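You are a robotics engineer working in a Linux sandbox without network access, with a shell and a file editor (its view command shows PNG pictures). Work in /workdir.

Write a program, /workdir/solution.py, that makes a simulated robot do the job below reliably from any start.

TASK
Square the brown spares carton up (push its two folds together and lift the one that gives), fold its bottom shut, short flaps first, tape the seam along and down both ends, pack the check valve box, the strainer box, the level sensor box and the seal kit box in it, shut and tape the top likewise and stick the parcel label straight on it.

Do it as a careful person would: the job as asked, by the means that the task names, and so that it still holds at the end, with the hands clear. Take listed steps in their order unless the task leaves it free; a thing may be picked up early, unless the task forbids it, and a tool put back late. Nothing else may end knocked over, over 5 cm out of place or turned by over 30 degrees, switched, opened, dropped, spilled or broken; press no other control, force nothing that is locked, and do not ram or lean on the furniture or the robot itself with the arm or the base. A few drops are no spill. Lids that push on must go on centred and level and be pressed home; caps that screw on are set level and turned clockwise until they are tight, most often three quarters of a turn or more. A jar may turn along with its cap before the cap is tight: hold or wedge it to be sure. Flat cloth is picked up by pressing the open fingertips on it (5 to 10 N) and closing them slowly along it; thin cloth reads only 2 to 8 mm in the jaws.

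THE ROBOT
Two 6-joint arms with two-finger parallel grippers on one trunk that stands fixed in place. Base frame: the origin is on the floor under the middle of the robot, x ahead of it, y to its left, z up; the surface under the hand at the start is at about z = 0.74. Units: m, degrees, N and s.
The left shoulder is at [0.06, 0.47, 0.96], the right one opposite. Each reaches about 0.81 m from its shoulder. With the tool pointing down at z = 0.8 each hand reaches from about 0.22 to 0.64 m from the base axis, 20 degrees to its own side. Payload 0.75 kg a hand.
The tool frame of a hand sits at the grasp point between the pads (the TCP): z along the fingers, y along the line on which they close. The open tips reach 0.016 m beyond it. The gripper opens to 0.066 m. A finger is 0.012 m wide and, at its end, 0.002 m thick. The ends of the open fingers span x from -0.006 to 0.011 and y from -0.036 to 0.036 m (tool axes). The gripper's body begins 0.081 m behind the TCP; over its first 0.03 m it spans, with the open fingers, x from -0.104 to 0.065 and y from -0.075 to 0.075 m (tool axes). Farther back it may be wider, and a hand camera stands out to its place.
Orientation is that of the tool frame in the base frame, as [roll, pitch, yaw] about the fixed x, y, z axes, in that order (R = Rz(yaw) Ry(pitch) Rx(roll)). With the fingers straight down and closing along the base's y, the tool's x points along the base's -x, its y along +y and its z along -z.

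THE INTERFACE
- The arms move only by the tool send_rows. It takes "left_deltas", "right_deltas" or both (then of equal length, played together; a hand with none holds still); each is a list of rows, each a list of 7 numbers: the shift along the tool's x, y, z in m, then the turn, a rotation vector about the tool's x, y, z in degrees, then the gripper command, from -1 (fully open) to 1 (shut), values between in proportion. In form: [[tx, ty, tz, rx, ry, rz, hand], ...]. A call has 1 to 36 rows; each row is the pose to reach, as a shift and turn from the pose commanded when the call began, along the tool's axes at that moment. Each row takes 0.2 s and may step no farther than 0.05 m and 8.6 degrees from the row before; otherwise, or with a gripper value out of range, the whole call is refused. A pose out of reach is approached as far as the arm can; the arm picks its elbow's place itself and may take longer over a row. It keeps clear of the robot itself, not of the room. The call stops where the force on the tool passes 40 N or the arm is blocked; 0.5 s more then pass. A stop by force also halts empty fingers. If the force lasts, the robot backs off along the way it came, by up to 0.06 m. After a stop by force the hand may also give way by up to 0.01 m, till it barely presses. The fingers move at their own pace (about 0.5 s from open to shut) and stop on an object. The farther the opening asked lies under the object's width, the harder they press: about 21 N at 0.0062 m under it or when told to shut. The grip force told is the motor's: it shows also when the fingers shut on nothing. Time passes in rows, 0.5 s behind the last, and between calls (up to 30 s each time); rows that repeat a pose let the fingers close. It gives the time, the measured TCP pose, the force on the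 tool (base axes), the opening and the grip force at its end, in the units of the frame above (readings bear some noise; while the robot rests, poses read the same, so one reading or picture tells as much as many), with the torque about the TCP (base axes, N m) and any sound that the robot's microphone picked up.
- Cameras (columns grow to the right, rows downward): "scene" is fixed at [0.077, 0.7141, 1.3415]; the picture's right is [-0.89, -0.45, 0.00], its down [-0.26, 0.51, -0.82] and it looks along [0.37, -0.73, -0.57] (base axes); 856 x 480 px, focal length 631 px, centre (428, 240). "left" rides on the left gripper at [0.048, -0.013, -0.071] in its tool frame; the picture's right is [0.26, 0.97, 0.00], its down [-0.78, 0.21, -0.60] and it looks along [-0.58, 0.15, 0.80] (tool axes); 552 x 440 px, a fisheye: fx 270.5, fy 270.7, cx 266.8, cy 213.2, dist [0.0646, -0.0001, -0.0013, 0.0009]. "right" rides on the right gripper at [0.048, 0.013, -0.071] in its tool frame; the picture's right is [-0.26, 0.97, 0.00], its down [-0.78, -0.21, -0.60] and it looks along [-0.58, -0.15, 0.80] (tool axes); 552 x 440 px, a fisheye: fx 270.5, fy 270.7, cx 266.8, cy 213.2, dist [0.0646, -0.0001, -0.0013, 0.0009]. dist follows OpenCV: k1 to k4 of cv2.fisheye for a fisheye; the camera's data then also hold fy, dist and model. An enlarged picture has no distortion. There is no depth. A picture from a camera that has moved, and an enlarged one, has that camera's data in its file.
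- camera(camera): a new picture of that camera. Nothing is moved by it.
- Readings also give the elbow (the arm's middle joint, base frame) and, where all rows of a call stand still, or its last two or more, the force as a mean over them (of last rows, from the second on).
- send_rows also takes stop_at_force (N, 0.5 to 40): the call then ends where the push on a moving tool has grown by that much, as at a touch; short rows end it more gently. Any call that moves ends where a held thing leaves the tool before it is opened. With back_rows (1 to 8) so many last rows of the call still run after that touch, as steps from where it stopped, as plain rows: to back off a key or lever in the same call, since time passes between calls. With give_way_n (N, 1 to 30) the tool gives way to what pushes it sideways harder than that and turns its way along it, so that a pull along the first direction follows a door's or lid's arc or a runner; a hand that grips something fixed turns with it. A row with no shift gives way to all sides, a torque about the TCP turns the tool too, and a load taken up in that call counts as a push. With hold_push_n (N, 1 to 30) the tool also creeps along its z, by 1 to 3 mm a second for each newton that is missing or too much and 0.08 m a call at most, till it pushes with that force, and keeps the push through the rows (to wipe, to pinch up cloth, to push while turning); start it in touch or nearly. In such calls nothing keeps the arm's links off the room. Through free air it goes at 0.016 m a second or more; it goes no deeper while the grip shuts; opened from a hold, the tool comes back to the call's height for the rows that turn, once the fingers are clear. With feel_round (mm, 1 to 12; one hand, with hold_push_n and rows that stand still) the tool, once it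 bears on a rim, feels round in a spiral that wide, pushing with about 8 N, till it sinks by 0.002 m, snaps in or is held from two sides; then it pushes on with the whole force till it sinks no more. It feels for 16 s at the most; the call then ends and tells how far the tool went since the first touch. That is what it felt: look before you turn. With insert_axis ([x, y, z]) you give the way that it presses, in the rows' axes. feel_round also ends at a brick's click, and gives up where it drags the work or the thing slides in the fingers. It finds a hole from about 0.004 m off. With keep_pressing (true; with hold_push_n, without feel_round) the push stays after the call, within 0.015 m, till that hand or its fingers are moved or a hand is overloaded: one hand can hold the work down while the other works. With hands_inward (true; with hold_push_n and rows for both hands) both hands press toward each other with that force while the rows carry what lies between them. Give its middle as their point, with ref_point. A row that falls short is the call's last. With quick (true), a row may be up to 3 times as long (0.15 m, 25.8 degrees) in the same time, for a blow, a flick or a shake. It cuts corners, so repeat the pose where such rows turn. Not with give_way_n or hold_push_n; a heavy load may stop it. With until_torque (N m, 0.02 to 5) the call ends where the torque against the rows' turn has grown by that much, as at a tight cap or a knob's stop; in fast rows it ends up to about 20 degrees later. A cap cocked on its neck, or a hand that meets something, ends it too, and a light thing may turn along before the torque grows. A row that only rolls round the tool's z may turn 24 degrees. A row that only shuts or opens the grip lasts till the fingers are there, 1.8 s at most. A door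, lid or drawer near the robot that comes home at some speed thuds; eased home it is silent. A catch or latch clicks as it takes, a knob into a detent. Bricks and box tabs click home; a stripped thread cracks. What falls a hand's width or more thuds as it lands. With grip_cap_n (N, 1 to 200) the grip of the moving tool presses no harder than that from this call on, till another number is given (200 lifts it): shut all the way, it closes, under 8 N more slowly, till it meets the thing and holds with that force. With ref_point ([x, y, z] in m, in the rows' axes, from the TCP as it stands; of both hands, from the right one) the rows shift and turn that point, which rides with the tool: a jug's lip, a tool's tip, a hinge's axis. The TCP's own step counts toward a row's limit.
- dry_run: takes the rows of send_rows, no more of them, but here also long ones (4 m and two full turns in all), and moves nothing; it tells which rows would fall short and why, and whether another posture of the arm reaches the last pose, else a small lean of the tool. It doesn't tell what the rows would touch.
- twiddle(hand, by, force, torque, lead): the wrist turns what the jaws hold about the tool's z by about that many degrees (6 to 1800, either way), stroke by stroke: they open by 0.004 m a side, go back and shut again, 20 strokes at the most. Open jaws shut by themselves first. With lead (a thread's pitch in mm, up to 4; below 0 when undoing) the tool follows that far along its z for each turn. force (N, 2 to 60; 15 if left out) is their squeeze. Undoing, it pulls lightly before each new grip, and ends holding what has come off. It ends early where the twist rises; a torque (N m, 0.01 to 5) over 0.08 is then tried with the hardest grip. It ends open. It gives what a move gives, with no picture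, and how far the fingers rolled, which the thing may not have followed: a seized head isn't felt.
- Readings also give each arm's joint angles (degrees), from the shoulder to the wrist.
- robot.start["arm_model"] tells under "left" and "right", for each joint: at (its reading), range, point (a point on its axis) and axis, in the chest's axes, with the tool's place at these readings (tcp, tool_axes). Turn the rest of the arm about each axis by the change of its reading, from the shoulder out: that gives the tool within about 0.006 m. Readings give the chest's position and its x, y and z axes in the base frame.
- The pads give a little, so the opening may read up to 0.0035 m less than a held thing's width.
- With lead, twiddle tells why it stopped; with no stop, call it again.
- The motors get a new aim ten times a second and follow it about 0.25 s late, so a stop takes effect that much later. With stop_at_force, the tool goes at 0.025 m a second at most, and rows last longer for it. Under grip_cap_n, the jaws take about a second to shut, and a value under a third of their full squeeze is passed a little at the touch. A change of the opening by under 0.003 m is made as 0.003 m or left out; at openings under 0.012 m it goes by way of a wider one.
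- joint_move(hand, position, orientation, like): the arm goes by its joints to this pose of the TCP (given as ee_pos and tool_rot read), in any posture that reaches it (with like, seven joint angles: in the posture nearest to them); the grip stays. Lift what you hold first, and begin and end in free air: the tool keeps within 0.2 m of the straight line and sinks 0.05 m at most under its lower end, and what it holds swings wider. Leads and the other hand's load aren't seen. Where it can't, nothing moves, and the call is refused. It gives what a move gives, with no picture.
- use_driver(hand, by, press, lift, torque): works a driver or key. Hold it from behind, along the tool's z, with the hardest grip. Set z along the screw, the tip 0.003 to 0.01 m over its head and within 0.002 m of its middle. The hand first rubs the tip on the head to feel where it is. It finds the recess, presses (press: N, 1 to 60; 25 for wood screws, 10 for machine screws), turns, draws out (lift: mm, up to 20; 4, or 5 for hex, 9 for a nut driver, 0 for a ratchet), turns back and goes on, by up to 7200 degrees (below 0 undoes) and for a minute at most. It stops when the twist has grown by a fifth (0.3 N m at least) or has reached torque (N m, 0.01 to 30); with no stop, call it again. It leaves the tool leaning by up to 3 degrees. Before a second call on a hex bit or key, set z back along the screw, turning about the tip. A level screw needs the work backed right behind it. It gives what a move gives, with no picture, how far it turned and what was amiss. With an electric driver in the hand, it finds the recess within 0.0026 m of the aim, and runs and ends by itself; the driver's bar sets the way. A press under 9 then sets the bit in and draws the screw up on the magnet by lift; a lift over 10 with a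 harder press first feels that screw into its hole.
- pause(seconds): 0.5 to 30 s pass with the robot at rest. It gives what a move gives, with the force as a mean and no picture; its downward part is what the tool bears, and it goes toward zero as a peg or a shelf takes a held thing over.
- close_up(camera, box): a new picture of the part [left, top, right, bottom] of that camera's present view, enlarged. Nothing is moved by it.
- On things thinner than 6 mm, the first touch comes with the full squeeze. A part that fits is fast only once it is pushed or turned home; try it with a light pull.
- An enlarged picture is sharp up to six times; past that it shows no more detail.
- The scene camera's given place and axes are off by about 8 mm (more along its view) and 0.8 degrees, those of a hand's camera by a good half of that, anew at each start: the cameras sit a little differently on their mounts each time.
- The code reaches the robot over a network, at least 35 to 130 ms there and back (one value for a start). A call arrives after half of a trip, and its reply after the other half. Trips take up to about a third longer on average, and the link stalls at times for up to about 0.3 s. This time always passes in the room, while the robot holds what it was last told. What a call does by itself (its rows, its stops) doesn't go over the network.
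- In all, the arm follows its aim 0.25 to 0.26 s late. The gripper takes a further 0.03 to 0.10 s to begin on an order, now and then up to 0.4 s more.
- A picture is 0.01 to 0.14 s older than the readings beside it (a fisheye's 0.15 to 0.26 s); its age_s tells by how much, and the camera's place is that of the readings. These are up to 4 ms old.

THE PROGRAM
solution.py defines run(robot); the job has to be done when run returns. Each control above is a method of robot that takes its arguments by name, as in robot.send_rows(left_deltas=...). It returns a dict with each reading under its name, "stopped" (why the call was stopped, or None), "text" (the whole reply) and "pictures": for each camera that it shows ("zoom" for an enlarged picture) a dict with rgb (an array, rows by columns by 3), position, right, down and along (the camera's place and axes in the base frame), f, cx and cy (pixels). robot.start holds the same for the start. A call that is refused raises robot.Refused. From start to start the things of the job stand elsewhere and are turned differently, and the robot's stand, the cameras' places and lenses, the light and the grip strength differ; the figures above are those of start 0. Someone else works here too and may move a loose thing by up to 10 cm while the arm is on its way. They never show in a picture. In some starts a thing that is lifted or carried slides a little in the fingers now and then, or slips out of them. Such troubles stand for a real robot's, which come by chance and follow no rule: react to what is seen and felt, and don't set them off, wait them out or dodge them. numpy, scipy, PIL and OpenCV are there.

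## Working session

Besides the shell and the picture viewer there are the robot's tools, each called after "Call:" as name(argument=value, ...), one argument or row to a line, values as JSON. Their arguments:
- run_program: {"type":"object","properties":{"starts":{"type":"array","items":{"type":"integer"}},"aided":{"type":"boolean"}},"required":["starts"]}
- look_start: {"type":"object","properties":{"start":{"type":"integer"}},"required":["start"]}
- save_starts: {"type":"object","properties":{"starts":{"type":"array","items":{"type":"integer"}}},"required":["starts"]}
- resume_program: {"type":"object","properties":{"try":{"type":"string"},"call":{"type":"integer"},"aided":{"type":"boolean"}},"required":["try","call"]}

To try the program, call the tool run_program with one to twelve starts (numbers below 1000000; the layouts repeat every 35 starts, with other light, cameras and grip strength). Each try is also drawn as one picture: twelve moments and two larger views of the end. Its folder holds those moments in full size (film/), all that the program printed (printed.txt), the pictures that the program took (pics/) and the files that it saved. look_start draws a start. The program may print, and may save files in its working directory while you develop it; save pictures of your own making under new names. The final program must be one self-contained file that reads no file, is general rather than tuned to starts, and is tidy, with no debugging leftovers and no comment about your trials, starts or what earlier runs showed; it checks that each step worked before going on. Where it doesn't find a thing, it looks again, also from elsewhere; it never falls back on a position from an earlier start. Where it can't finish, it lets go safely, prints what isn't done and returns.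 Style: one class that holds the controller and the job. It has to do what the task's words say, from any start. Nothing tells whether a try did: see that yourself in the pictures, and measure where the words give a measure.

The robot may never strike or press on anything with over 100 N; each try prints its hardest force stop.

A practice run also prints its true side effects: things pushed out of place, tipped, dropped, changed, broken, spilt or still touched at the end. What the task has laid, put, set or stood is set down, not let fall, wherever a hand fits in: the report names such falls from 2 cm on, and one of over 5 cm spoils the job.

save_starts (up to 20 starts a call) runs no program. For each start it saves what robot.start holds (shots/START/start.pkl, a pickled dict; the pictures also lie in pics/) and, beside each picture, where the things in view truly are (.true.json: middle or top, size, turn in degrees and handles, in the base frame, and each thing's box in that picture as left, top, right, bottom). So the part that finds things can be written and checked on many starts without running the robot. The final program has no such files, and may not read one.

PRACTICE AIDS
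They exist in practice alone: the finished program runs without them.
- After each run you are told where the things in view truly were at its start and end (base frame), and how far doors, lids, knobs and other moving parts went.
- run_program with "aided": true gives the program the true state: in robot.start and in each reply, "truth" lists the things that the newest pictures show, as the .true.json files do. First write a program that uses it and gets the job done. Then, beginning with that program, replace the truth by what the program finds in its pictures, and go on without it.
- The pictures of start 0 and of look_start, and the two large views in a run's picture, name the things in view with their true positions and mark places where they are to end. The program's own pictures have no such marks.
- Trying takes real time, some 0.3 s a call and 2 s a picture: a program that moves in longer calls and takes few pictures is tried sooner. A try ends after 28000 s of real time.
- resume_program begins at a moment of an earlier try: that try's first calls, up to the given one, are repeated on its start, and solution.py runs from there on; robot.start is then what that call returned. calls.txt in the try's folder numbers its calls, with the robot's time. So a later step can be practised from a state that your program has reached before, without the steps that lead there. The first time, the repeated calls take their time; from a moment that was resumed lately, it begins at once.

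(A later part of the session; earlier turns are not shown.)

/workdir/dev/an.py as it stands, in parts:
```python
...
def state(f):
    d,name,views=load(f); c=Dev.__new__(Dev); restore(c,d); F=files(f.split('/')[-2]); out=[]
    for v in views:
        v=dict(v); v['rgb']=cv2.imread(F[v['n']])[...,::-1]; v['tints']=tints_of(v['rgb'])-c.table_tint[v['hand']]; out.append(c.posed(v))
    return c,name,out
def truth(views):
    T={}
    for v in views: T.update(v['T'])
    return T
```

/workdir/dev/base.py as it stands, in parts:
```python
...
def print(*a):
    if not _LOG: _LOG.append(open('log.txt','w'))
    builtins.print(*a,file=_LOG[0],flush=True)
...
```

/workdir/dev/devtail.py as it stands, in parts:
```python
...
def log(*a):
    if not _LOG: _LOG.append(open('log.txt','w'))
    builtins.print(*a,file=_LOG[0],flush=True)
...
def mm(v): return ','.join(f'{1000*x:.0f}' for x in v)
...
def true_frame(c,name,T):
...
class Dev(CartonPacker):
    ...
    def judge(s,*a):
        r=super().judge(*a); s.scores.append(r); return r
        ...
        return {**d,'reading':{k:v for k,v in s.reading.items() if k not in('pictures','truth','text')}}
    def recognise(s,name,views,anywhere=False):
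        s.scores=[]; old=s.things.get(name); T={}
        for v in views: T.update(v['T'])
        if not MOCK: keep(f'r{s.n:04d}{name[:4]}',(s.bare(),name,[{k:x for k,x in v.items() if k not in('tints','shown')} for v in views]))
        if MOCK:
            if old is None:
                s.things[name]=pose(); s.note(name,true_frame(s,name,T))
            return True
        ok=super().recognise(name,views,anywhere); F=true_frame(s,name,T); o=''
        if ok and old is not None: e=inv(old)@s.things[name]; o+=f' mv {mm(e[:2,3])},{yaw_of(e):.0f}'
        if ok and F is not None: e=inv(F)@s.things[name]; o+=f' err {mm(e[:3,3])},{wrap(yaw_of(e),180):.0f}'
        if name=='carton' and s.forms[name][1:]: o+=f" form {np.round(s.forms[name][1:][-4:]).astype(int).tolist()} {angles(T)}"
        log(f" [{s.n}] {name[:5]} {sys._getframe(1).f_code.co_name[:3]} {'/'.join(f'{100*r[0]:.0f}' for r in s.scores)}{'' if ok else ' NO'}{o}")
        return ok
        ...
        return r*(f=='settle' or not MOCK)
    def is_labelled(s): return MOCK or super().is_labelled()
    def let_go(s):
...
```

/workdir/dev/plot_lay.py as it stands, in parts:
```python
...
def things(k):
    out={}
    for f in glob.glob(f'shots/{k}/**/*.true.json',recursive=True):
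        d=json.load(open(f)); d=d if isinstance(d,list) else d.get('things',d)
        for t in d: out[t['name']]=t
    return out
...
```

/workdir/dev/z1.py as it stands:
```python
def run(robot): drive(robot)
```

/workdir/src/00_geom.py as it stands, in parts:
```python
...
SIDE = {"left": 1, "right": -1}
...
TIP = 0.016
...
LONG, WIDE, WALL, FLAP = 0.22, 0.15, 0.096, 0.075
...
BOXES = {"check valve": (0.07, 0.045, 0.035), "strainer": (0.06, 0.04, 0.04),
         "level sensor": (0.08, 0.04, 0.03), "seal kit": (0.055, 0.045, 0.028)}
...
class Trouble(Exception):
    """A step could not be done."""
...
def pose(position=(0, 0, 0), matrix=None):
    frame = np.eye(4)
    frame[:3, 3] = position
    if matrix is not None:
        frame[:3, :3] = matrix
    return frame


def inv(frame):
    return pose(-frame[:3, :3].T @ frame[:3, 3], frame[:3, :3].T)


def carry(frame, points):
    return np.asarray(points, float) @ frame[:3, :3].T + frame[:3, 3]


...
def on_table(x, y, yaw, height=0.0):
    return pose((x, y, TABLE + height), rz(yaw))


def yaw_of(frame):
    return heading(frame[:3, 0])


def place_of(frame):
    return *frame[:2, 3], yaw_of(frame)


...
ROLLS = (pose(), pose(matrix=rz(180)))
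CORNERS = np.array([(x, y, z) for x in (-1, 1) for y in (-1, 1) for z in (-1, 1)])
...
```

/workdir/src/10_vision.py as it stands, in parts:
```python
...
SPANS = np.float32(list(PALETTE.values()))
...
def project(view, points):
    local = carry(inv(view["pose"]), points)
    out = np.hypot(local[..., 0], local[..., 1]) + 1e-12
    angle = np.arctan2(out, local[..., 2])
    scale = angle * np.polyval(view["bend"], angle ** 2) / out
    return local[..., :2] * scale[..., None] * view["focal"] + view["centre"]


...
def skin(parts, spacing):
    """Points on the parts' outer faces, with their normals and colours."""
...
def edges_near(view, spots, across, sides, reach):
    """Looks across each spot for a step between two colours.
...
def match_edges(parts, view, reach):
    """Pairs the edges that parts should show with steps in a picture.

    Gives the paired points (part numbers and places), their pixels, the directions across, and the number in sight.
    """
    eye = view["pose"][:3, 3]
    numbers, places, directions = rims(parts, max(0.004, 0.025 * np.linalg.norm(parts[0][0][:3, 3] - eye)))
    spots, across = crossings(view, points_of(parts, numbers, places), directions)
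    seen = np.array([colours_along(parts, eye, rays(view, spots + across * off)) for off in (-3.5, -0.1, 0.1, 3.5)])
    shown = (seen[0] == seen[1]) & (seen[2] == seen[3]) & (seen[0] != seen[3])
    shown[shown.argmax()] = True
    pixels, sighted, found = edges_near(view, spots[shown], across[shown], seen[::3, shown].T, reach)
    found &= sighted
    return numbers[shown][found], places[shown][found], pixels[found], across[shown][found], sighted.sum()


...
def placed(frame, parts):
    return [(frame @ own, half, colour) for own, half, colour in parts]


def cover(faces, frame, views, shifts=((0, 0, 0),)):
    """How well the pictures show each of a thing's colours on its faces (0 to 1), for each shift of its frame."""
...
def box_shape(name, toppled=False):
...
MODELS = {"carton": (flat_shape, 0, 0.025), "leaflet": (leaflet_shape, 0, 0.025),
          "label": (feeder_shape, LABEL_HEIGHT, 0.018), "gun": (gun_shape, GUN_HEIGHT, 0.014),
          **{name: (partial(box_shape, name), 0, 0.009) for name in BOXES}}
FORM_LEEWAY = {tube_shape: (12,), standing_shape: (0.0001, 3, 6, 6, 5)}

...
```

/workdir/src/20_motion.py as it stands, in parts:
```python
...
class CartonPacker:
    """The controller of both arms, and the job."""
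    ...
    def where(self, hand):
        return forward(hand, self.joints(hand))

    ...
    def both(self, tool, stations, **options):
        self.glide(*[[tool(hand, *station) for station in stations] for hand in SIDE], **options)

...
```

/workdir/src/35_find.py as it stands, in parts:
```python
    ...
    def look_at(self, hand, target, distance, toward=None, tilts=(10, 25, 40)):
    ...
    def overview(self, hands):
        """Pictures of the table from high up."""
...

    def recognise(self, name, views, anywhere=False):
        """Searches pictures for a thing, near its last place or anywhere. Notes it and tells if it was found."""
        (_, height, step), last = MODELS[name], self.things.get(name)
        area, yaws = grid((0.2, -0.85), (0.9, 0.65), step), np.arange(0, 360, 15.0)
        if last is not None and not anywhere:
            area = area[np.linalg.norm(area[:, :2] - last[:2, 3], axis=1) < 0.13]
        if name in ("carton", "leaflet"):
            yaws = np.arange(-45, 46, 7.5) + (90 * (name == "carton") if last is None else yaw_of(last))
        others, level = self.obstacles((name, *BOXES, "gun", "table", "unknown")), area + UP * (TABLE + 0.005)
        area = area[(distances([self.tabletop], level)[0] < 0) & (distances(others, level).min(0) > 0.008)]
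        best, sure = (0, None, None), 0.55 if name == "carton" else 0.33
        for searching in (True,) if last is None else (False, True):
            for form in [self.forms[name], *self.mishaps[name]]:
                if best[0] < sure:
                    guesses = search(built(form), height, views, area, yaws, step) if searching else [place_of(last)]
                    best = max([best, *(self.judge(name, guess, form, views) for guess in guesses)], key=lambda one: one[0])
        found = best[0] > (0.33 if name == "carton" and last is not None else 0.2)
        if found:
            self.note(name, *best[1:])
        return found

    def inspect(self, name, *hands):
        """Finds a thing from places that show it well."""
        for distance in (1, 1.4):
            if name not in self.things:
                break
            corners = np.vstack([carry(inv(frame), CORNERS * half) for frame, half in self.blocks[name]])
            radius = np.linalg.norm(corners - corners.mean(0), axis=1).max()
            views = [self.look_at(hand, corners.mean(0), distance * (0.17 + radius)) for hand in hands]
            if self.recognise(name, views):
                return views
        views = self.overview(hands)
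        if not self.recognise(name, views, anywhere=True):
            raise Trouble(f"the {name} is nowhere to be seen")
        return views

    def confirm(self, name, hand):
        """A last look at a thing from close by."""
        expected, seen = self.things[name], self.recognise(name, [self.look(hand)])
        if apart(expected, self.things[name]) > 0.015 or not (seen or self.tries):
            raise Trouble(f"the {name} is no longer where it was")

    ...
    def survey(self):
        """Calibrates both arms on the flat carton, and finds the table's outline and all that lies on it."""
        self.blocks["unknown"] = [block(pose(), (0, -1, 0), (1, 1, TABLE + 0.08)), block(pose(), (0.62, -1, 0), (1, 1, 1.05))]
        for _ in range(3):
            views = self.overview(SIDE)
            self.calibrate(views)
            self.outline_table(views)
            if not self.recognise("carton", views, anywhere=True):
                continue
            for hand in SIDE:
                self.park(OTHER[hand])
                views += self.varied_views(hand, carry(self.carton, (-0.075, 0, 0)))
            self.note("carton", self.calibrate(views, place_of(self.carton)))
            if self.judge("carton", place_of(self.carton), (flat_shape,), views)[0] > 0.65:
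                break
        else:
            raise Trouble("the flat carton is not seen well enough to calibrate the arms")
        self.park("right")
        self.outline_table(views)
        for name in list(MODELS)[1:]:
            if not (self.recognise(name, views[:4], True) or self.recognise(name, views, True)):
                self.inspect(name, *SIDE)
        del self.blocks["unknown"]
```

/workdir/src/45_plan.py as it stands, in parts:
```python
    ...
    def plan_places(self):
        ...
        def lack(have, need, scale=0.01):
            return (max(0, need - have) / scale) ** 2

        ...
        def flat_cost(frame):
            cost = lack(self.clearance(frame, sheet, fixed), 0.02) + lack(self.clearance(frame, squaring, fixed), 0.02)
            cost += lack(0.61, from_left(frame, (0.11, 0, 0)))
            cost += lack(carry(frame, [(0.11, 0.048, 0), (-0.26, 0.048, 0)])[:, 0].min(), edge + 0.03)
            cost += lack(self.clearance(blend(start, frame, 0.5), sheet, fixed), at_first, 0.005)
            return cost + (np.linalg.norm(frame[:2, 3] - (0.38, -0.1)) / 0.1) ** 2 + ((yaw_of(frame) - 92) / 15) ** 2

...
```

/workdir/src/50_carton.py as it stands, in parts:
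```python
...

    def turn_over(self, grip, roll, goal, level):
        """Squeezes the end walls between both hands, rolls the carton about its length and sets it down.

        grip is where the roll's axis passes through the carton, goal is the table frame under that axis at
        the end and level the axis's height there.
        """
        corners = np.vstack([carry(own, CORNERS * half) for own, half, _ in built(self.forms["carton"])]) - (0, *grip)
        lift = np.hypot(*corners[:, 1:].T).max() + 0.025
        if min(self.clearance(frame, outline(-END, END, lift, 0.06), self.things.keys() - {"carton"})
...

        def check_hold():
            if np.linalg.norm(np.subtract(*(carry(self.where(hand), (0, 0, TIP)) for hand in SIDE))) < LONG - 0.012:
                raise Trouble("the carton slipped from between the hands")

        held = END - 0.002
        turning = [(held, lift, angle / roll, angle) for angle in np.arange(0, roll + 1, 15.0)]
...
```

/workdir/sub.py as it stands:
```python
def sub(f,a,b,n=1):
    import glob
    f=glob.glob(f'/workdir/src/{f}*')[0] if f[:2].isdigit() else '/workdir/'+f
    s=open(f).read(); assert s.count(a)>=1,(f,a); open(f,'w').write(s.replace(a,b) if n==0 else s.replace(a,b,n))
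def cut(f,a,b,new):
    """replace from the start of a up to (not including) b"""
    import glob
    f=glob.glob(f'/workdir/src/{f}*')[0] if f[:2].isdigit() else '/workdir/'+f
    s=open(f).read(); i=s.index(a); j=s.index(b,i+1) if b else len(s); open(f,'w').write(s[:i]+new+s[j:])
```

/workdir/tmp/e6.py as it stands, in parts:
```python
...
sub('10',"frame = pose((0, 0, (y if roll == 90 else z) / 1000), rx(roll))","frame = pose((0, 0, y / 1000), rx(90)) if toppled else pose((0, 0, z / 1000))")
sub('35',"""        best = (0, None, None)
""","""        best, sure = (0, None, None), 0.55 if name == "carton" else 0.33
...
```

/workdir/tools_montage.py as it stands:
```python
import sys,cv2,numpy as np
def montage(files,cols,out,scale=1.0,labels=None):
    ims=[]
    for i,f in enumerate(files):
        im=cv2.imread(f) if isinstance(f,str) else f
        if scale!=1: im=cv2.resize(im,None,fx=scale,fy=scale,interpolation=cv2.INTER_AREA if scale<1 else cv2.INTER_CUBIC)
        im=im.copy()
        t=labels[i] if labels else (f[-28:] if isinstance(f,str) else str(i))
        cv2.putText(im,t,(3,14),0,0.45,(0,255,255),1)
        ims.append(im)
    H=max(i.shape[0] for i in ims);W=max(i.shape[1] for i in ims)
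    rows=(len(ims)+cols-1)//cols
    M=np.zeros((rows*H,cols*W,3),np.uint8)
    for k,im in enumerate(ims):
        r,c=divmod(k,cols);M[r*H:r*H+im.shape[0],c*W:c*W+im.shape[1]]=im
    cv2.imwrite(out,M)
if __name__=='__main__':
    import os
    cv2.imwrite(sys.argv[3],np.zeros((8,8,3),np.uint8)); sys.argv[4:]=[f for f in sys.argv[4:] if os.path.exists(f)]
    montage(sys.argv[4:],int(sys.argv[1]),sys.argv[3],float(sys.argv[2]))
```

```bash
cd /workdir && cp -r src old/src_0545 && ./mk dev/z1.py && ./mockall "0 2 4" "8 11 33"
```

```text
Trouble: the carton slipped from between the hands.
0 FAILED Trouble('the carton slipped from between the hands') ['attempt2034', 'let_go2159', 'attempt2030', 'stand_up1918', 'turn_over1406', 'check_hold1392']
Trouble: the carton slipped from between the hands.
2 FAILED Trouble('the carton slipped from between the hands') ['attempt2034', 'let_go2159', 'attempt2030', 'stand_up1918', 'turn_over1404', 'check_hold1392']
Trouble: the carton slipped from between the hands.
4 FAILED Trouble('the carton slipped from between the hands') ['attempt2034', 'let_go2159', 'attempt2030', 'stand_up1918', 'turn_over1404', 'check_hold1392']
Trouble: the carton slipped from between the hands.
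8 FAILED Trouble('the carton slipped from between the hands') ['attempt2034', 'let_go2159', 'attempt2030', 'stand_up1918', 'turn_over1404', 'check_hold1392']
Trouble: the carton slipped from between the hands.
11 FAILED Trouble('the carton slipped from between the hands') ['attempt2034', 'let_go2159', 'attempt2030', 'stand_up1918', 'turn_over1404', 'check_hold1392']
Trouble: the carton slipped from between the hands.
33 FAILED Trouble('the carton slipped from between the hands') ['attempt2034', 'let_go2159', 'attempt2030', 'stand_up1918', 'turn_over1406', 'check_hold1392']

 0 places [(0.31, -0.12, 105), (0.33, -0.11, 93), (0.36, -0.05, 100)] edge 0.19 
 2 places [(0.38, -0.16, 112), (0.36, -0.09, 93), (0.36, -0.05, 100)] edge 0.27 
 4 places [(0.5, -0.11, 69), (0.36, -0.09, 93), (0.36, -0.05, 100)] edge 0.265 
 8 places [(0.45, -0.1, 75), (0.36, -0.09, 93), (0.36, -0.05, 100)] edge 0.22 
 11 places [(0.36, -0.05, 101), (0.38, -0.09, 93), (0.36, -0.05, 100)] edge 0.27 
 33 places [(0.4, -0.14, 81), (0.32, -0.12, 93), (0.36, -0.05, 100)] edge 0.22 
```

```bash
cd /workdir && cat dev/an.py; ls runs/056_start18 | head -50; ./lg2 056_start18 | head -40
```

```text
import sys,os,glob
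sys.path.insert(0,'/workdir'); os.chdir('/workdir')
exec(''.join(open(f).read() for f in sorted(glob.glob('src/*.py')) if '99_' not in f)+open('dev/devtail.py').read()+open('dev/consts.py').read())
from tools_montage import montage
cv2.imwrite('tmp/m.png',np.zeros((8,8,3),np.uint8))
def load(f): return pickle.load(open(f,'rb'))
exec(open('pm').read().split("if __name__")[0].split('\n',2)[2])
def state(f):
    d,name,views=load(f); c=Dev.__new__(Dev); restore(c,d); F=files(f.split('/')[-2]); out=[]
    for v in views:
        v=dict(v); v['rgb']=cv2.imread(F[v['n']])[...,::-1]; v['tints']=tints_of(v['rgb'])-c.table_tint[v['hand']]; out.append(c.posed(v))
    return c,name,out
def truth(views):
    T={}
    for v in views: T.update(v['T'])
    return T
calls.txt
film
film.png
log.txt
pics
printed.txt
r0010cart.pkl
r0038chec.pkl
r0038gun.pkl
r0038labe.pkl
r0038leaf.pkl
r0046chec.pkl
r0055cart.pkl
r0083chec.pkl
r0083gun.pkl
r0083labe.pkl
r0083leaf.pkl
r0091chec.pkl
r0100cart.pkl
r0128chec.pkl
r0128gun.pkl
r0128labe.pkl
r0128leaf.pkl
r0136chec.pkl
r0145cart.pkl
r0174chec.pkl
r0174gun.pkl
r0174labe.pkl
r0174leaf.pkl
r0182chec.pkl
r0191cart.pkl
r0218chec.pkl
r0218gun.pkl
r0218labe.pkl
r0218leaf.pkl
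r0226chec.pkl
r0235cart.pkl
r0264chec.pkl
r0264gun.pkl
r0264labe.pkl
r0264leaf.pkl
r0272chec.pkl
solution.py
state_failed.pkl
 [10] carto sur 78/20/9 err 1,-11,1,-0
 [38] leafl sur 52/18/10 err -4,-4,1,1
 [38] label sur 70/4/8 err 0,3,-0,-0
 [38] gun sur 64/29/25 err -2,-2,1,1
 [38] check sur 1/0/0 NO
 [38] check sur 2/2/2 NO
 [46] check ins 0/1/7 NO
 TROUBLE 46 the check valve is nowhere to be seen ['survey1214', 'inspect1166']
 [55] carto sur 85 mv 4,-12,-1 err 1,-11,1,-0
 [83] leafl sur 53/53/20/25 mv -1,2,0 err -5,-2,2,1
 [83] label sur 68 mv 1,1,0 err 2,4,1,-0
 [83] gun sur 66 mv 0,1,-0 err -2,-1,1,1
 [83] check sur 1/0/2 NO
 [83] check sur 2/1/1 NO
 [91] check ins 0/1/1 NO
 TROUBLE 91 the check valve is nowhere to be seen ['survey1214', 'inspect1166']
 [100] carto sur 79 mv 4,-13,-1 err 2,-11,1,-0
 [128] leafl sur 51/51/24/31 mv -1,1,0 err -6,-1,1,1
 [128] label sur 68 mv 1,-0,0 err 2,4,0,-0
 [128] gun sur 67 mv -0,1,0 err -2,0,0,1
 [128] check sur 0/1/2 NO
 [128] check sur 1/1/1 NO
 [136] check ins 1/1/1 NO
 TROUBLE 136 the check valve is nowhere to be seen ['survey1214', 'inspect1166']
 [145] carto sur 78 mv 3,-13,-1 err 1,-11,1,-0
 [174] leafl sur 54/54/27/25 mv 1,-1,0 err -4,-2,0,1
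 [174] label sur 66 mv -1,1,-0 err 1,5,2,-0
 [174] gun sur 64 mv 0,-0,-0 err -2,-0,0,1
 [174] check sur 1/1/2 NO
 [174] check sur 2/1/1 NO
 [182] check ins 1/0/1 NO
 TROUBLE 182 the check valve is nowhere to be seen ['survey1214', 'inspect1166']
 [191] carto sur 79 mv 4,-13,-1 err 1,-11,1,-0
 [218] leafl sur 51/30/51/40 mv -0,2,0 err -5,0,0,1
 [218] label sur 77 mv 1,-0,-0 err 2,5,3,-0
 [218] gun sur 67 mv 1,1,0 err -2,1,1,1
 [218] check sur 2/0/2 NO
 [218] check sur 1/1/1 NO
 [226] check ins 2/1/0 NO
 TROUBLE 226 the check valve is nowhere to be seen ['survey1214', 'inspect1166']
```

```bash
cd /workdir && cat > tmp/e7.py <<'EOF'
from sub import *
sub('50','''        def check_hold():
            if np.linalg.norm(np.subtract(*(carry(self.where(hand), (0, 0, TIP)) for hand in SIDE))) < LONG - 0.012:
                raise Trouble("the carton slipped from between the hands")

''','')
sub('50','''        check_hold()
        self.both(tip, turning[1:]''','''        self.check_hold()
        self.both(tip, turning[1:]''')
sub('50','''        check_hold()
        self.both(tip, [(held, level''','''        self.check_hold()
        self.both(tip, [(held, level''')
sub('50','''    def turn_over(self''','''    def check_hold(self):
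        if np.linalg.norm(np.subtract(*(carry(self.where(hand), (0, 0, TIP)) for hand in SIDE))) < LONG - 0.012:
            raise Trouble("the carton slipped from between the hands")

    def turn_over(self''')
EOF
PYTHONPATH=. python3 tmp/e7.py
python3 - <<'EOF'
p='/workdir/dev/devtail.py'; s=open(p).read()
s=s.replace("    def is_labelled(s)","""    def check_hold(s):
        if MOCK: return
        log(f' hold {1000*np.linalg.norm(np.subtract(*(carry(s.where(h),(0,0,TIP)) for h in SIDE))):.0f}'); super().check_hold()
    def is_labelled(s)""")
open(p,'w').write(s)
EOF
./mk dev/z1.py && ./mockall "0 2 4" "8 11 33"
```

```text
0 ok t=1116
2 ok t=1115
4 ok t=1076
8 ok t=1091
11 ok t=1096
33 ok t=1168

 0 places [(0.31, -0.12, 105), (0.33, -0.11, 93), (0.36, -0.05, 100)] edge 0.19 tapet {r stand tape_sea: -13} label {l label peel_lab: -13} 
 2 places [(0.38, -0.16, 112), (0.36, -0.09, 93), (0.36, -0.05, 100)] edge 0.27 tapet {r stand tape_sea: -13} label {l label peel_lab: -13} 
 4 places [(0.5, -0.11, 69), (0.36, -0.09, 93), (0.36, -0.05, 100)] edge 0.265 tapet {r stand tape_sea: -13} label {l label peel_lab: -13} 
 8 places [(0.45, -0.1, 75), (0.36, -0.09, 93), (0.36, -0.05, 100)] edge 0.22 tapet {r stand tape_sea: -13} label {l label peel_lab: -14} 
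 11 places [(0.36, -0.05, 101), (0.38, -0.09, 93), (0.36, -0.05, 100)] edge 0.27 tapet {r stand tape_sea: -13} label {l label peel_lab: -13} 
 33 places [(0.4, -0.14, 81), (0.32, -0.12, 93), (0.36, -0.05, 100)] edge 0.22 tapet {r stand tape_sea: -13} label {l label peel_lab: -14} 
```

```bash
cd /workdir && cat > tmp/t1.py <<'EOF'
exec(open('/workdir/dev/an.py').read())
for f in sorted(glob.glob('runs/056_start*/r003[0-9]chec.pkl'))+sorted(glob.glob('runs/056_start*/r004[0-9]chec.pkl')):
    c,name,views=state(f)
    for n in BOXES:
        c.things.pop(n,None); c.blocks.pop(n,None)
    out=[]
    for n in BOXES:
        c.scores=[]; t=time.time(); ok=CartonPacker.recognise(c,n,views[:4],True); F=true_frame(c,n,truth(views)) if ok else None
        out.append(f"{n[:5]} {'/'.join(f'{100*r[0]:.0f}' for r in c.scores)} "+(mm((inv(F)@c.things[n])[:3,3]) if F is not None else '-'))
    print(f,len(views),out,flush=True)
EOF
export OMP_NUM_THREADS=1; timeout 500 python3 tmp/t1.py
```

```text
runs/056_start18/r0038chec.pkl 16 ['check 19/15/11 -', 'strai 58/59/22 -2,2,1', 'level 60/15/16 3,-1,0', 'seal  51/5/6 -4,3,0']
runs/056_start21/r0039chec.pkl 16 ['check 46/0/5 -2,-3,0', 'strai 62/61/20 1,-2,0', 'level 57/18/13 2,1,-1', 'seal  33/4/7 -2,-1,1']
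runs/056_start0/r0041chec.pkl 4 ['check 42/11/16 3,-4,0', 'strai 60/61/24 -5,1,1', 'level 64/17/17 -6,0,-2', 'seal  40/10/7 -5,-2,-2']
runs/056_start0/r0047chec.pkl 1 ['check 45/8/9 5,-4,0', 'strai 31/31/58 -5,1,-3', 'level 53/23/14 -6,0,-3', 'seal  0/0/0 -']
runs/056_start0/r0049chec.pkl 1 ['check 40/6/5 4,-5,-1', 'strai 13/16/18 -', 'level 15/23/4 -0,-1,-0', 'seal  0/0/0 -']
runs/056_start14/r0040chec.pkl 16 ['check 37/17/8 -5,2,0', 'strai 35/34/29 5,0,-0', 'level 61/13/16 1,-5,0', 'seal  47/3/9 -6,-1,-0']
runs/056_start14/r0048chec.pkl 4 ['check 40/10/16 -5,2,-1', 'strai 25/25/26 5,9,-0', 'level 63/12/16 -1,-5,1', 'seal  40/5/5 -6,-1,0']
runs/056_start18/r0046chec.pkl 4 ['check 22/8/7 3,-2,0', 'strai 60/61/22 -2,1,0', 'level 63/20/18 3,1,-1', 'seal  50/11/11 -6,3,-0']
runs/056_start19/r0046chec.pkl 4 ['check 37/11/8 -1,-1,-2', 'strai 49/50/14 -1,-1,-0', 'level 60/18/20 1,0,-1', 'seal  31/2/9 -0,3,-2']
runs/056_start21/r0047chec.pkl 4 ['check 44/10/4 -2,-4,-0', 'strai 62/62/22 2,-2,0', 'level 55/20/12 3,1,0', 'seal  35/6/4 -2,-2,-0']
runs/056_start33/r0040chec.pkl 4 ['check 47/9/3 1,-2,0', 'strai 66/67/16 2,1,-0', 'level 63/17/13 -2,2,-0', 'seal  29/4/9 4,2,-1']
runs/056_start33/r0046chec.pkl 1 ['check 44/0/9 -1,-2,0', 'strai 5/5/6 -', 'level 56/2/7 -1,1,-2', 'seal  4/3/3 -']
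runs/056_start33/r0048chec.pkl 1 ['check 11/6/42 -0,-2,-0', 'strai 8/8/8 -', 'level 6/13/11 -', 'seal  0/0/4 -']
```

```bash
cd /workdir && cat > tmp/t2.py <<'EOF'
exec(open('/workdir/dev/an.py').read())
c,name,views=state('runs/056_start18/r0038chec.pkl')
T=truth(views); t=T['check valve box']; print(t['centre'],t['yaw'])
F=on_table(*t['centre'][:2],t['yaw'])
ims=[]
for v in views:
    u=project(v,np.array(t['centre']))
    if 20<u[0]<530 and 20<u[1]<420 and np.isfinite(v['shown'][int(u[1]),int(u[0]),0]):
        im=cv2.getRectSubPix(np.ascontiguousarray(v['rgb']),(80,80),tuple(map(float,u))); ims.append(cv2.resize(im,(240,240),interpolation=cv2.INTER_CUBIC))
        print(v['n'],u.round(),np.linalg.norm(v['pose'][:3,3]-t['centre']).round(2),[round(c.judge('check valve',place_of(F@r),c.forms['check valve'],[v])[0],2) for r in ROLLS])
for r in ROLLS:
    sc,G,_=c.judge('check valve',place_of(F@r),c.forms['check valve'],views[:4]); print(sc, cover(skin(placed(G,box_shape('check valve')),.0045),pose(),views[:4]))
while len(ims)%5: ims.append(ims[0]*0)
cv2.imwrite('tmp/m.png',np.vstack([np.hstack(ims[i:i+5]) for i in range(0,len(ims),5)])[...,::-1])
EOF
export OMP_NUM_THREADS=1; timeout 500 python3 tmp/t2.py
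```

```text
[0.625, 0.08, 0.757] -113.0
3 [170. 238.] 0.56 [np.float64(0.19), np.float64(0.09)]
10 [523. 122.] 0.61 [np.float64(0.11), np.float64(0.14)]
24 [293. 396.] 0.48 [np.float64(0.02), np.float64(0.01)]
31 [187. 333.] 0.64 [np.float64(0.12), np.float64(0.13)]
37 [122.  46.] 0.72 [np.float64(0.2), np.float64(0.14)]
0.19493192866632103 [0.5848]
0.10685453653946973 [0.4211]
```

View /workdir/tmp/m.png

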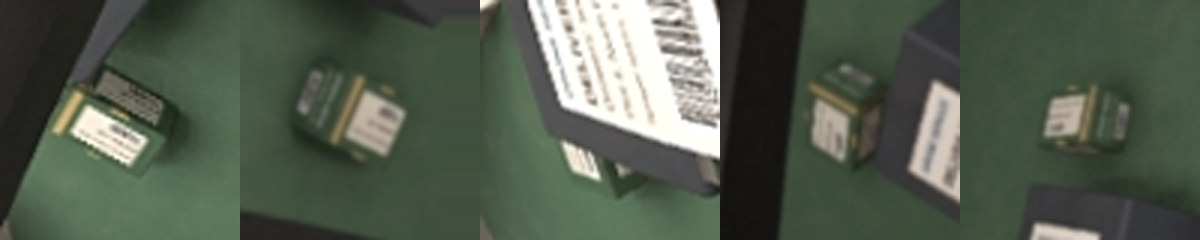

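```bash
cd /workdir && cat > tmp/e8.py <<'EOF'
from sub import *
sub('10','''    pixels, sighted, found = edges_near(view, spots[shown], across[shown], seen[::3, shown].T, reach)
    found &= sighted
    return numbers[shown][found], places[shown][found], pixels[found], across[shown][found], sighted.sum()
''','''    sides = seen[::3, shown]
    pixels, sighted, found = edges_near(view, spots[shown], across[shown], sides.T, reach)
    found &= sighted
    plain = sighted & (np.abs(SPANS[sides[0]] - SPANS[sides[1]]).max((1, 2)) > 0.12)
    return numbers[shown][found], places[shown][found], pixels[found], across[shown][found], (plain | found).sum()
''')
sub('10','''the directions across, and the number in sight.''','''the directions across, and how many
    points should have been plain to see.''')
cut('35','    def inspect(self, name','    def confirm(self','''    def inspect(self, name, *hands):
        """Finds a thing from places that show it well. If it is gone, looks closely at what is most like it."""
        for distance, lost in ((1, name not in self.things), (1.4, False), (1, True)):
            if lost and not self.recognise(name, self.overview(hands), anywhere=True, least=0.06):
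                break
            corners = np.vstack([carry(inv(frame), CORNERS * half) for frame, half in self.blocks[name]])
            radius = np.linalg.norm(corners - corners.mean(0), axis=1).max()
            views = [self.look_at(hand, corners.mean(0), distance * (0.17 + radius)) for hand in hands]
            if self.recognise(name, views):
                return views
        raise Trouble(f"the {name} is nowhere to be seen")

''')
sub('35','def recognise(self, name, views, anywhere=False):','def recognise(self, name, views, anywhere=False, least=None):')
sub('35','''found = best[0] > (0.33 if name == "carton" and last is not None else 0.2)''','''found = best[0] > (least or (0.33 if name == "carton" and last is not None else 0.2))''')
sub('35','''                self.inspect(name, *SIDE)
        del self.blocks''','''                self.inspect(name, "left" if name in (*BOXES, "label") else "right")
        del self.blocks''')
EOF
PYTHONPATH=. python3 tmp/e8.py; sed -i 's/def recognise(s,name,views,anywhere=False):/def recognise(s,name,views,anywhere=False,least=None):/; s/ok=super().recognise(name,views,anywhere);/ok=super().recognise(name,views,anywhere,least);/' dev/devtail.py; export OMP_NUM_THREADS=1; timeout 500 python3 tmp/t1.py; cat sub.py
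```

```text
runs/056_start18/r0038chec.pkl 16 ['check 41/25/18 3,-2,0', 'strai 58/59/22 -2,2,1', 'level 60/15/16 3,-1,0', 'seal  51/5/6 -4,3,0']
runs/056_start21/r0039chec.pkl 16 ['check 71/0/9 -2,-3,0', 'strai 62/61/20 1,-2,0', 'level 57/18/13 2,1,-1', 'seal  33/4/7 -2,-1,1']
runs/056_start0/r0041chec.pkl 4 ['check 67/15/24 3,-4,0', 'strai 60/61/24 -5,1,1', 'level 64/17/17 -6,0,-2', 'seal  40/10/7 -5,-2,-2']
runs/056_start0/r0047chec.pkl 1 ['check 69/13/19 5,-4,0', 'strai 31/31/58 -5,1,-3', 'level 53/23/14 -6,0,-3', 'seal  0/0/0 -']
runs/056_start0/r0049chec.pkl 1 ['check 65/13/8 4,-5,-1', 'strai 13/16/18 -', 'level 15/23/4 -0,-1,-0', 'seal  0/0/0 -']
runs/056_start14/r0040chec.pkl 16 ['check 68/30/15 -5,2,0', 'strai 35/34/29 5,0,-0', 'level 61/13/16 1,-5,0', 'seal  47/3/9 -6,-1,-0']
runs/056_start14/r0048chec.pkl 4 ['check 66/16/27 -5,2,-1', 'strai 25/25/26 5,9,-0', 'level 63/12/16 -1,-5,1', 'seal  40/5/5 -6,-1,0']
runs/056_start18/r0046chec.pkl 4 ['check 48/16/12 3,-2,0', 'strai 60/61/22 -2,1,0', 'level 63/20/18 3,1,-1', 'seal  50/11/11 -6,3,-0']
runs/056_start19/r0046chec.pkl 4 ['check 59/20/16 -1,-1,-2', 'strai 49/50/14 -1,-1,-0', 'level 60/18/20 1,0,-1', 'seal  31/2/9 -0,3,-2']
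runs/056_start21/r0047chec.pkl 4 ['check 69/24/9 -2,-4,-0', 'strai 62/62/22 2,-2,0', 'level 55/20/12 3,1,0', 'seal  35/6/4 -2,-2,-0']
runs/056_start33/r0040chec.pkl 4 ['check 69/12/5 1,-2,0', 'strai 66/67/16 2,1,-0', 'level 63/17/13 -2,2,-0', 'seal  29/4/9 4,2,-1']
runs/056_start33/r0046chec.pkl 1 ['check 75/0/19 -1,-2,0', 'strai 5/5/6 -', 'level 56/2/7 -1,1,-2', 'seal  4/3/3 -']
runs/056_start33/r0048chec.pkl 1 ['check 16/9/72 -0,-2,-0', 'strai 8/8/8 -', 'level 6/13/11 -', 'seal  0/0/4 -']
def sub(f,a,b,n=1):
    import glob
    f=glob.glob(f'/workdir/src/{f}*')[0] if f[:2].isdigit() else '/workdir/'+f
    s=open(f).read(); assert s.count(a)>=1,(f,a); open(f,'w').write(s.replace(a,b) if n==0 else s.replace(a,b,n))
def cut(f,a,b,new):
    """replace from the start of a up to (not including) b"""
    import glob
    f=glob.glob(f'/workdir/src/{f}*')[0] if f[:2].isdigit() else '/workdir/'+f
    s=open(f).read(); i=s.index(a); j=s.index(b,i+1) if b else len(s); open(f,'w').write(s[:i]+new+s[j:])
```

```bash
cd /workdir && cat runs/056_start*/log.txt runs/055*/log.txt 2>/dev/null | grep -E '^ \[[0-9]+\] (strai|level|seal|gun|label|leafl) ' | awk '{n=$2; if($2=="seal"||$2=="gun"){} ; print}' | sed -E 's/^ \[[0-9]+\] //' | awk '{split($3,a,"/"); m=0; for(i in a) if(a[i]+0>m) m=a[i]+0; k=$1" "$2; s[k]=s[k]" "m} END{for(k in s) print k, s[k]}' | sort; ls runs | tail -12
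```

```text
gun clo  62 2 1 2 2 1 1 66 57 57 52
gun ins  1 1 3 1 1 2 1 1 3 1 1 3 1 1 3 1 1 3 61
gun sur  67 65 63 64 63 63 64 66 67 64 67 66 68 61 63 62 61 58 59 66
label clo  54
label sur  68 71 73 72 73 67 70 68 68 66 77 70 81 70 69 69 69 70 69 66
leafl sur  70 54 54 52 54 51 52 53 51 54 51 52 56 59 63 62 62 63 60 54
level clo  61 64 58 62 53 66 62
level con  58 63 57 64 44 59 64
level sur  64 60 60 63
seal clo  55 52 58 33 34 47 48
seal con  47 44 37 40 41
seal ins  41 48
seal sur  40 42 31 30
strai clo  60 51 49 49 58 62 58
strai con  57 45 54 59 54
strai sur  61 30 50 67
054_start14
054_start18
054_start19
054_start33
054_start4
055_start4
056_start0
056_start14
056_start18
056_start19
056_start21
056_start33
```

```bash
cd /workdir && cat > tmp/e9.py <<'EOF'
from sub import *
sub('10','''FORM_LEEWAY =''','''LEAST_MATCH = {**dict.fromkeys(MODELS, 0.33), "strainer": 0.22, "seal kit": 0.2}
FORM_LEEWAY =''')
sub('35','''best, sure = (0, None, None), 0.55 if name == "carton" else 0.33''','''best = (0, None, None)''')
sub('35','''if best[0] < sure:''','''if best[0] < 1.6 * LEAST_MATCH[name]:''')
sub('35','''(least or (0.33 if name == "carton" and last is not None else 0.2))''','''(least or LEAST_MATCH[name])''')
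sub('35','''self.recognise("carton", views, anywhere=True):
                continue''','''self.recognise("carton", views, anywhere=True, least=0.2):
                continue''')
sub('45','''            return cost + (np.linalg.norm(frame[:2, 3] - (0.38, -0.1)) / 0.1) ** 2 + ((yaw_of(frame) - 92) / 15) ** 2''',
'''            cost += lack(yaw_of(frame), 90 - 150 * (frame[0, 3] - 0.33), 3)
            return cost + (np.linalg.norm(frame[:2, 3] - (0.38, -0.1)) / 0.1) ** 2 + ((yaw_of(frame) - 92) / 15) ** 2''')
EOF
PYTHONPATH=. python3 tmp/e9.py; ./mk dev/z1.py && ./mockall "18" "21"
```

```text
18 ok t=1097
21 ok t=1082

 18 places [(0.33, -0.2, 90), (0.3, -0.18, 93), (0.3, -0.06, 100)] edge 0.22 square {l label square_u: 1} tapet {r stand tape_sea: -13} label {l label peel_lab: -13} 
 21 places [(0.49, -0.06, 89), (0.33, -0.08, 93), (0.36, -0.05, 100)] edge 0.22 tapet {r stand tape_sea: -13} label {l label peel_lab: -13} 
```

Call:
run_program(
  starts=[18,21,19,14,0,2,8,11,27,31],
  aided=true,
)

```text
start 18: the program ran to its end; ended at 871 s after 373 calls; force stops 14, the hardest at 53 N; side effects: none; picture: runs/057_start18/film.png
truly, at the start (base frame, m): brown spares carton middle [0.328, -0.2, 0.742], turned -90.0 degrees; check valve box middle [0.625, 0.08, 0.757], turned -113.0 degrees; brown spares carton inside top [0.286, -0.201, 0.818], turned -90.0 degrees; strainer box middle [0.472, 0.209, 0.76], turned 97.0 degrees; level sensor box middle [0.381, 0.194, 0.755], turned -120.0 degrees; seal kit box middle [0.28, 0.061, 0.754], turned 90.0 degrees; parcel label middle [0.454, 0.062, 0.815], turned -117.0 degrees; label feeder middle [0.478, 0.051, 0.777], turned -117.0 degrees; brown spares carton left wall middle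 [0.328, -0.165, 0.748], turned to 2.0 degrees (shut 90.0, open 0.0); brown spares carton left top flap middle [0.41, -0.165, 0.748], turned to 0.0 degrees (shut 90.0, open 0.0); brown spares carton front top flap middle [0.414, -0.2, 0.742], turned to 0.0 degrees (shut 90.0, open 0.0); brown spares carton left bottom flap middle [0.245, -0.166, 0.748], turned to 0.0 degrees (shut 90.0, open 0.0); brown spares carton back wall middle [0.329, -0.35, 0.751], turned to 178.0 degrees (shut 90.0, open 0.0); brown spares carton front bottom flap middle [0.242, -0.201, 0.742], turned to 0.0 degrees (shut 90.0, open 0.0); brown spares carton back top flap middle [0.415, -0.35, 0.751], turned to 0.0 degrees (shut 90.0, open 0.0); brown spares carton back bottom flap middle [0.242, -0.351, 0.751], turned to 0.0 degrees (shut 90.0, open 0.0)
truly, at the end (base frame, m): brown spares carton middle [0.333, -0.243, 0.864], turned -55.0 degrees; check valve box middle [0.405, 0.304, 0.757], turned -18.0 degrees; brown spares carton inside top [0.396, -0.198, 0.906], turned -55.0 degrees; strainer box middle [0.472, 0.209, 0.76], turned 97.0 degrees; level sensor box middle [0.381, 0.194, 0.755], turned -120.0 degrees; seal kit box middle [0.502, 0.342, 0.754], turned 173.0 degrees; parcel label middle [0.454, 0.062, 0.815], turned -117.0 degrees; brown spares carton left bottom flap middle [0.353, -0.139, 0.908], turned to 90.0 degrees (shut 90.0, open 0.0); brown spares carton front bottom flap middle [0.364, -0.22, 0.912], turned to 90.3 degrees (shut 90.0, open 0.0); brown spares carton left wall middle [0.331, -0.107, 0.864], turned to 89.4 degrees (shut 90.0, open 0.0); brown spares carton right bottom flap middle [0.439, -0.258, 0.908], turned to 90.0 degrees (shut 90.0, open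 0.0); brown spares carton back bottom flap middle [0.428, -0.177, 0.912], turned to 90.3 degrees (shut 90.0, open 0.0); brown spares carton back wall middle [0.459, -0.155, 0.864], turned to 90.6 degrees (shut 90.0, open 0.0); brown spares carton right wall middle [0.461, -0.29, 0.864], turned to 89.4 degrees (shut 90.0, open 0.0); brown spares carton left top flap middle [0.331, -0.107, 0.782], turned to 0.2 degrees (shut 90.0, open 0.0); brown spares carton front top flap middle [0.334, -0.242, 0.778], turned to 1.3 degrees (shut 90.0, open 0.0)
truly, parts that move: brown spares carton left wall turns from 90 (shut) to 0 (open) degrees: 2 at the start, 2 to 135.1 on the way, 89.4 at the end; brown spares carton left top flap turns from 90 (shut) to 0 (open) degrees: 0 at the start, 0 to 0.2 on the way, 0.2 at the end; brown spares carton front top flap turns from 90 (shut) to 0 (open) degrees: 0 at the start, 0 to 3.8 on the way, 1.3 at the end; brown spares carton left bottom flap turns from 90 (shut) to 0 (open) degrees: 0 at the start, 0 to 147.9 on the way, 90 at the end; brown spares carton back wall turns from 90 (shut) to 0 (open) degrees: 178 at the start, 45 to 178 on the way, 90.6 at the end; brown spares carton front bottom flap turns from 90 (shut) to 0 (open) degrees: 0 at the start, -0.9 to 90.6 on the way, 90.3 at the end; brown spares carton back top flap turns from 90 (shut) to 0 (open) degrees: 0 at the start, 0 to 2 on the way, 1.5 at the end; brown spares carton back bottom flap turns from 90 (shut) to 0 (open) degrees: 0 at the start, 0 to 90.6 on the way, 90.3 at the end
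Trouble: stopped in row 15 (right hand): the held thing left the tool; the commanded pose is now the measured one.
Trouble: stopped in row 3 (right hand): the force on the tool passed its limit at 47 N (the readings are from after the stop); the commanded pose is now the measured one.
Trouble: stopped in row 3 (right hand): the force on the tool passed its limit at 45 N (the readings are from after the stop); the commanded pose is now the measured one.
Trouble: stopped in row 3 (right hand): the force on the tool passed its limit at 40 N (the readings are from after the stop); the commanded pose is now the measured one.
Trouble: stopped in row 3 (right hand): the force on the tool passed its limit at 40 N (the readings are from after the stop); the commanded pose is now the measured one.
Trouble: stopped in row 3 (right hand): the force on the tool passed its limit at 53 N (the readings are from after the stop); the commanded pose is now the measured one.
Trouble: stopped in row 3 (right hand): the force on the tool passed its limit at 40 N (the readings are from after the stop); the commanded pose is now the measured one.

start 21: the program ran to its end; ended at 1303 s after 539 calls; force stops 3, the hardest at 40 N; side effects: none; picture: runs/057_start21/film.png
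truly, at the start (base frame, m): brown spares carton middle [0.488, -0.055, 0.742], turned -91.0 degrees; check valve box middle [0.398, 0.332, 0.757], turned -56.0 degrees; brown spares carton inside top [0.446, -0.054, 0.818], turned -91.0 degrees; strainer box middle [0.331, 0.2, 0.76], turned -121.0 degrees; level sensor box middle [0.417, 0.093, 0.755], turned -175.0 degrees; seal kit box middle [0.466, 0.237, 0.754], turned -45.0 degrees; parcel label middle [0.56, 0.18, 0.815], turned -90.0 degrees; label feeder middle [0.586, 0.18, 0.777], turned -90.0 degrees; brown spares carton front bottom flap middle [0.401, -0.053, 0.742], turned to 0.0 degrees (shut 90.0, open 0.0); brown spares carton left bottom flap middle [0.406, -0.018, 0.748], turned to 0.0 degrees (shut 90.0, open 0.0); brown spares carton back bottom flap middle [0.398, -0.203, 0.751], turned to 0.0 degrees (shut 90.0, open 0.0); brown spares carton left wall middle [0.489, -0.02, 0.748], turned to 2.0 degrees (shut 90.0, open 0.0); brown spares carton back wall middle [0.484, -0.205, 0.751], turned to 178.0 degrees (shut 90.0, open 0.0); brown spares carton left top flap middle [0.571, -0.022, 0.748], turned to 0.0 degrees (shut 90.0, open 0.0); brown spares carton front top flap middle [0.574, -0.057, 0.742], turned to 0.0 degrees (shut 90.0, open 0.0); brown spares carton back top flap middle [0.57, -0.207, 0.751], turned to 0.0 degrees (shut 90.0, open 0.0)
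truly, at the end (base frame, m): brown spares carton middle [0.43, -0.172, 0.79], turned -50.0 degrees; parcel label middle [0.383, -0.204, 0.84], turned -141.0 degrees; brown spares carton right top flap middle [0.418, -0.28, 0.834], turned to 90.0 degrees (shut 90.0, open 0.0); brown spares carton back top flap middle [0.343, -0.248, 0.838], turned to 90.1 degrees (shut 90.0, open 0.0); blue tape gun middle [0.425, -0.455, 0.769], turned 23.0 degrees; brown spares carton right wall middle [0.443, -0.309, 0.79], turned to 88.7 degrees (shut 90.0, open 0.0); brown spares carton back wall middle [0.314, -0.273, 0.79], turned to 91.3 degrees (shut 90.0, open 0.0)
truly, parts that move: brown spares carton front bottom flap turns from 90 (shut) to 0 (open) degrees: 0 at the start, -1.6 to 90.3 on the way, 90 at the end; brown spares carton left bottom flap turns from 90 (shut) to 0 (open) degrees: 0 at the start, 0 to 143.3 on the way, 89.7 at the end; brown spares carton back bottom flap turns from 90 (shut) to 0 (open) degrees: 0 at the start, 0 to 90.3 on the way, 90 at the end; brown spares carton left wall turns from 90 (shut) to 0 (open) degrees: 2 at the start, 2 to 135 on the way, 88.7 at the end; brown spares carton back wall turns from 90 (shut) to 0 (open) degrees: 178 at the start, 45 to 178 on the way, 91.3 at the end; brown spares carton left top flap turns from 90 (shut) to 0 (open) degrees: 0 at the start, 0 to 145.5 on the way, 90 at the end; brown spares carton front top flap turns from 90 (shut) to 0 (open) degrees: 0 at the start, -71.4 to 90.4 on the way, 90.3 at the end; brown spares carton back top flap turns from 90 (shut) to 0 (open) degrees: 0 at the start, -74 to 90.3 on the way, 90.1 at the end
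Trouble: the strainer is no longer where it was.
Trouble: the carton slipped from between the hands.
Trouble: right hand out of reach, approached as far as the arm can.

start 19: the program ran to its end; ended at 636 s after 328 calls; force stops 0; side effects: pk carton front bottom is still touched; picture: runs/057_start19/film.png
truly, at the start (base frame, m): brown spares carton middle [0.51, -0.125, 0.742], turned -90.0 degrees; check valve box middle [0.399, 0.026, 0.757], turned 174.0 degrees; brown spares carton inside top [0.468, -0.125, 0.818], turned -90.0 degrees; strainer box middle [0.384, 0.181, 0.76], turned 132.0 degrees; level sensor box middle [0.559, 0.066, 0.755], turned -58.0 degrees; seal kit box middle [0.53, 0.169, 0.754], turned -127.0 degrees; parcel label middle [0.66, 0.13, 0.815], turned -90.0 degrees; brown spares carton back bottom flap middle [0.424, -0.275, 0.751], turned to 0.0 degrees (shut 90.0, open 0.0); brown spares carton front bottom flap middle [0.424, -0.125, 0.742], turned to 0.0 degrees (shut 90.0, open 0.0); brown spares carton left bottom flap middle [0.428, -0.09, 0.748], turned to 0.0 degrees (shut 90.0, open 0.0); brown spares carton right bottom flap middle [0.428, -0.31, 0.744], turned to -0.0 degrees (shut 90.0, open 0.0); brown spares carton back wall middle [0.51, -0.275, 0.751], turned to 178.0 degrees (shut 90.0, open 0.0); brown spares carton left wall middle [0.51, -0.09, 0.748], turned to 2.0 degrees (shut 90.0, open 0.0); brown spares carton right wall middle [0.51, -0.31, 0.744], turned to 2.0 degrees (shut 90.0, open 0.0); brown spares carton back top flap middle [0.596, -0.275, 0.751], turned to 0.0 degrees (shut 90.0, open 0.0); label feeder middle [0.686, 0.13, 0.777], turned -90.0 degrees
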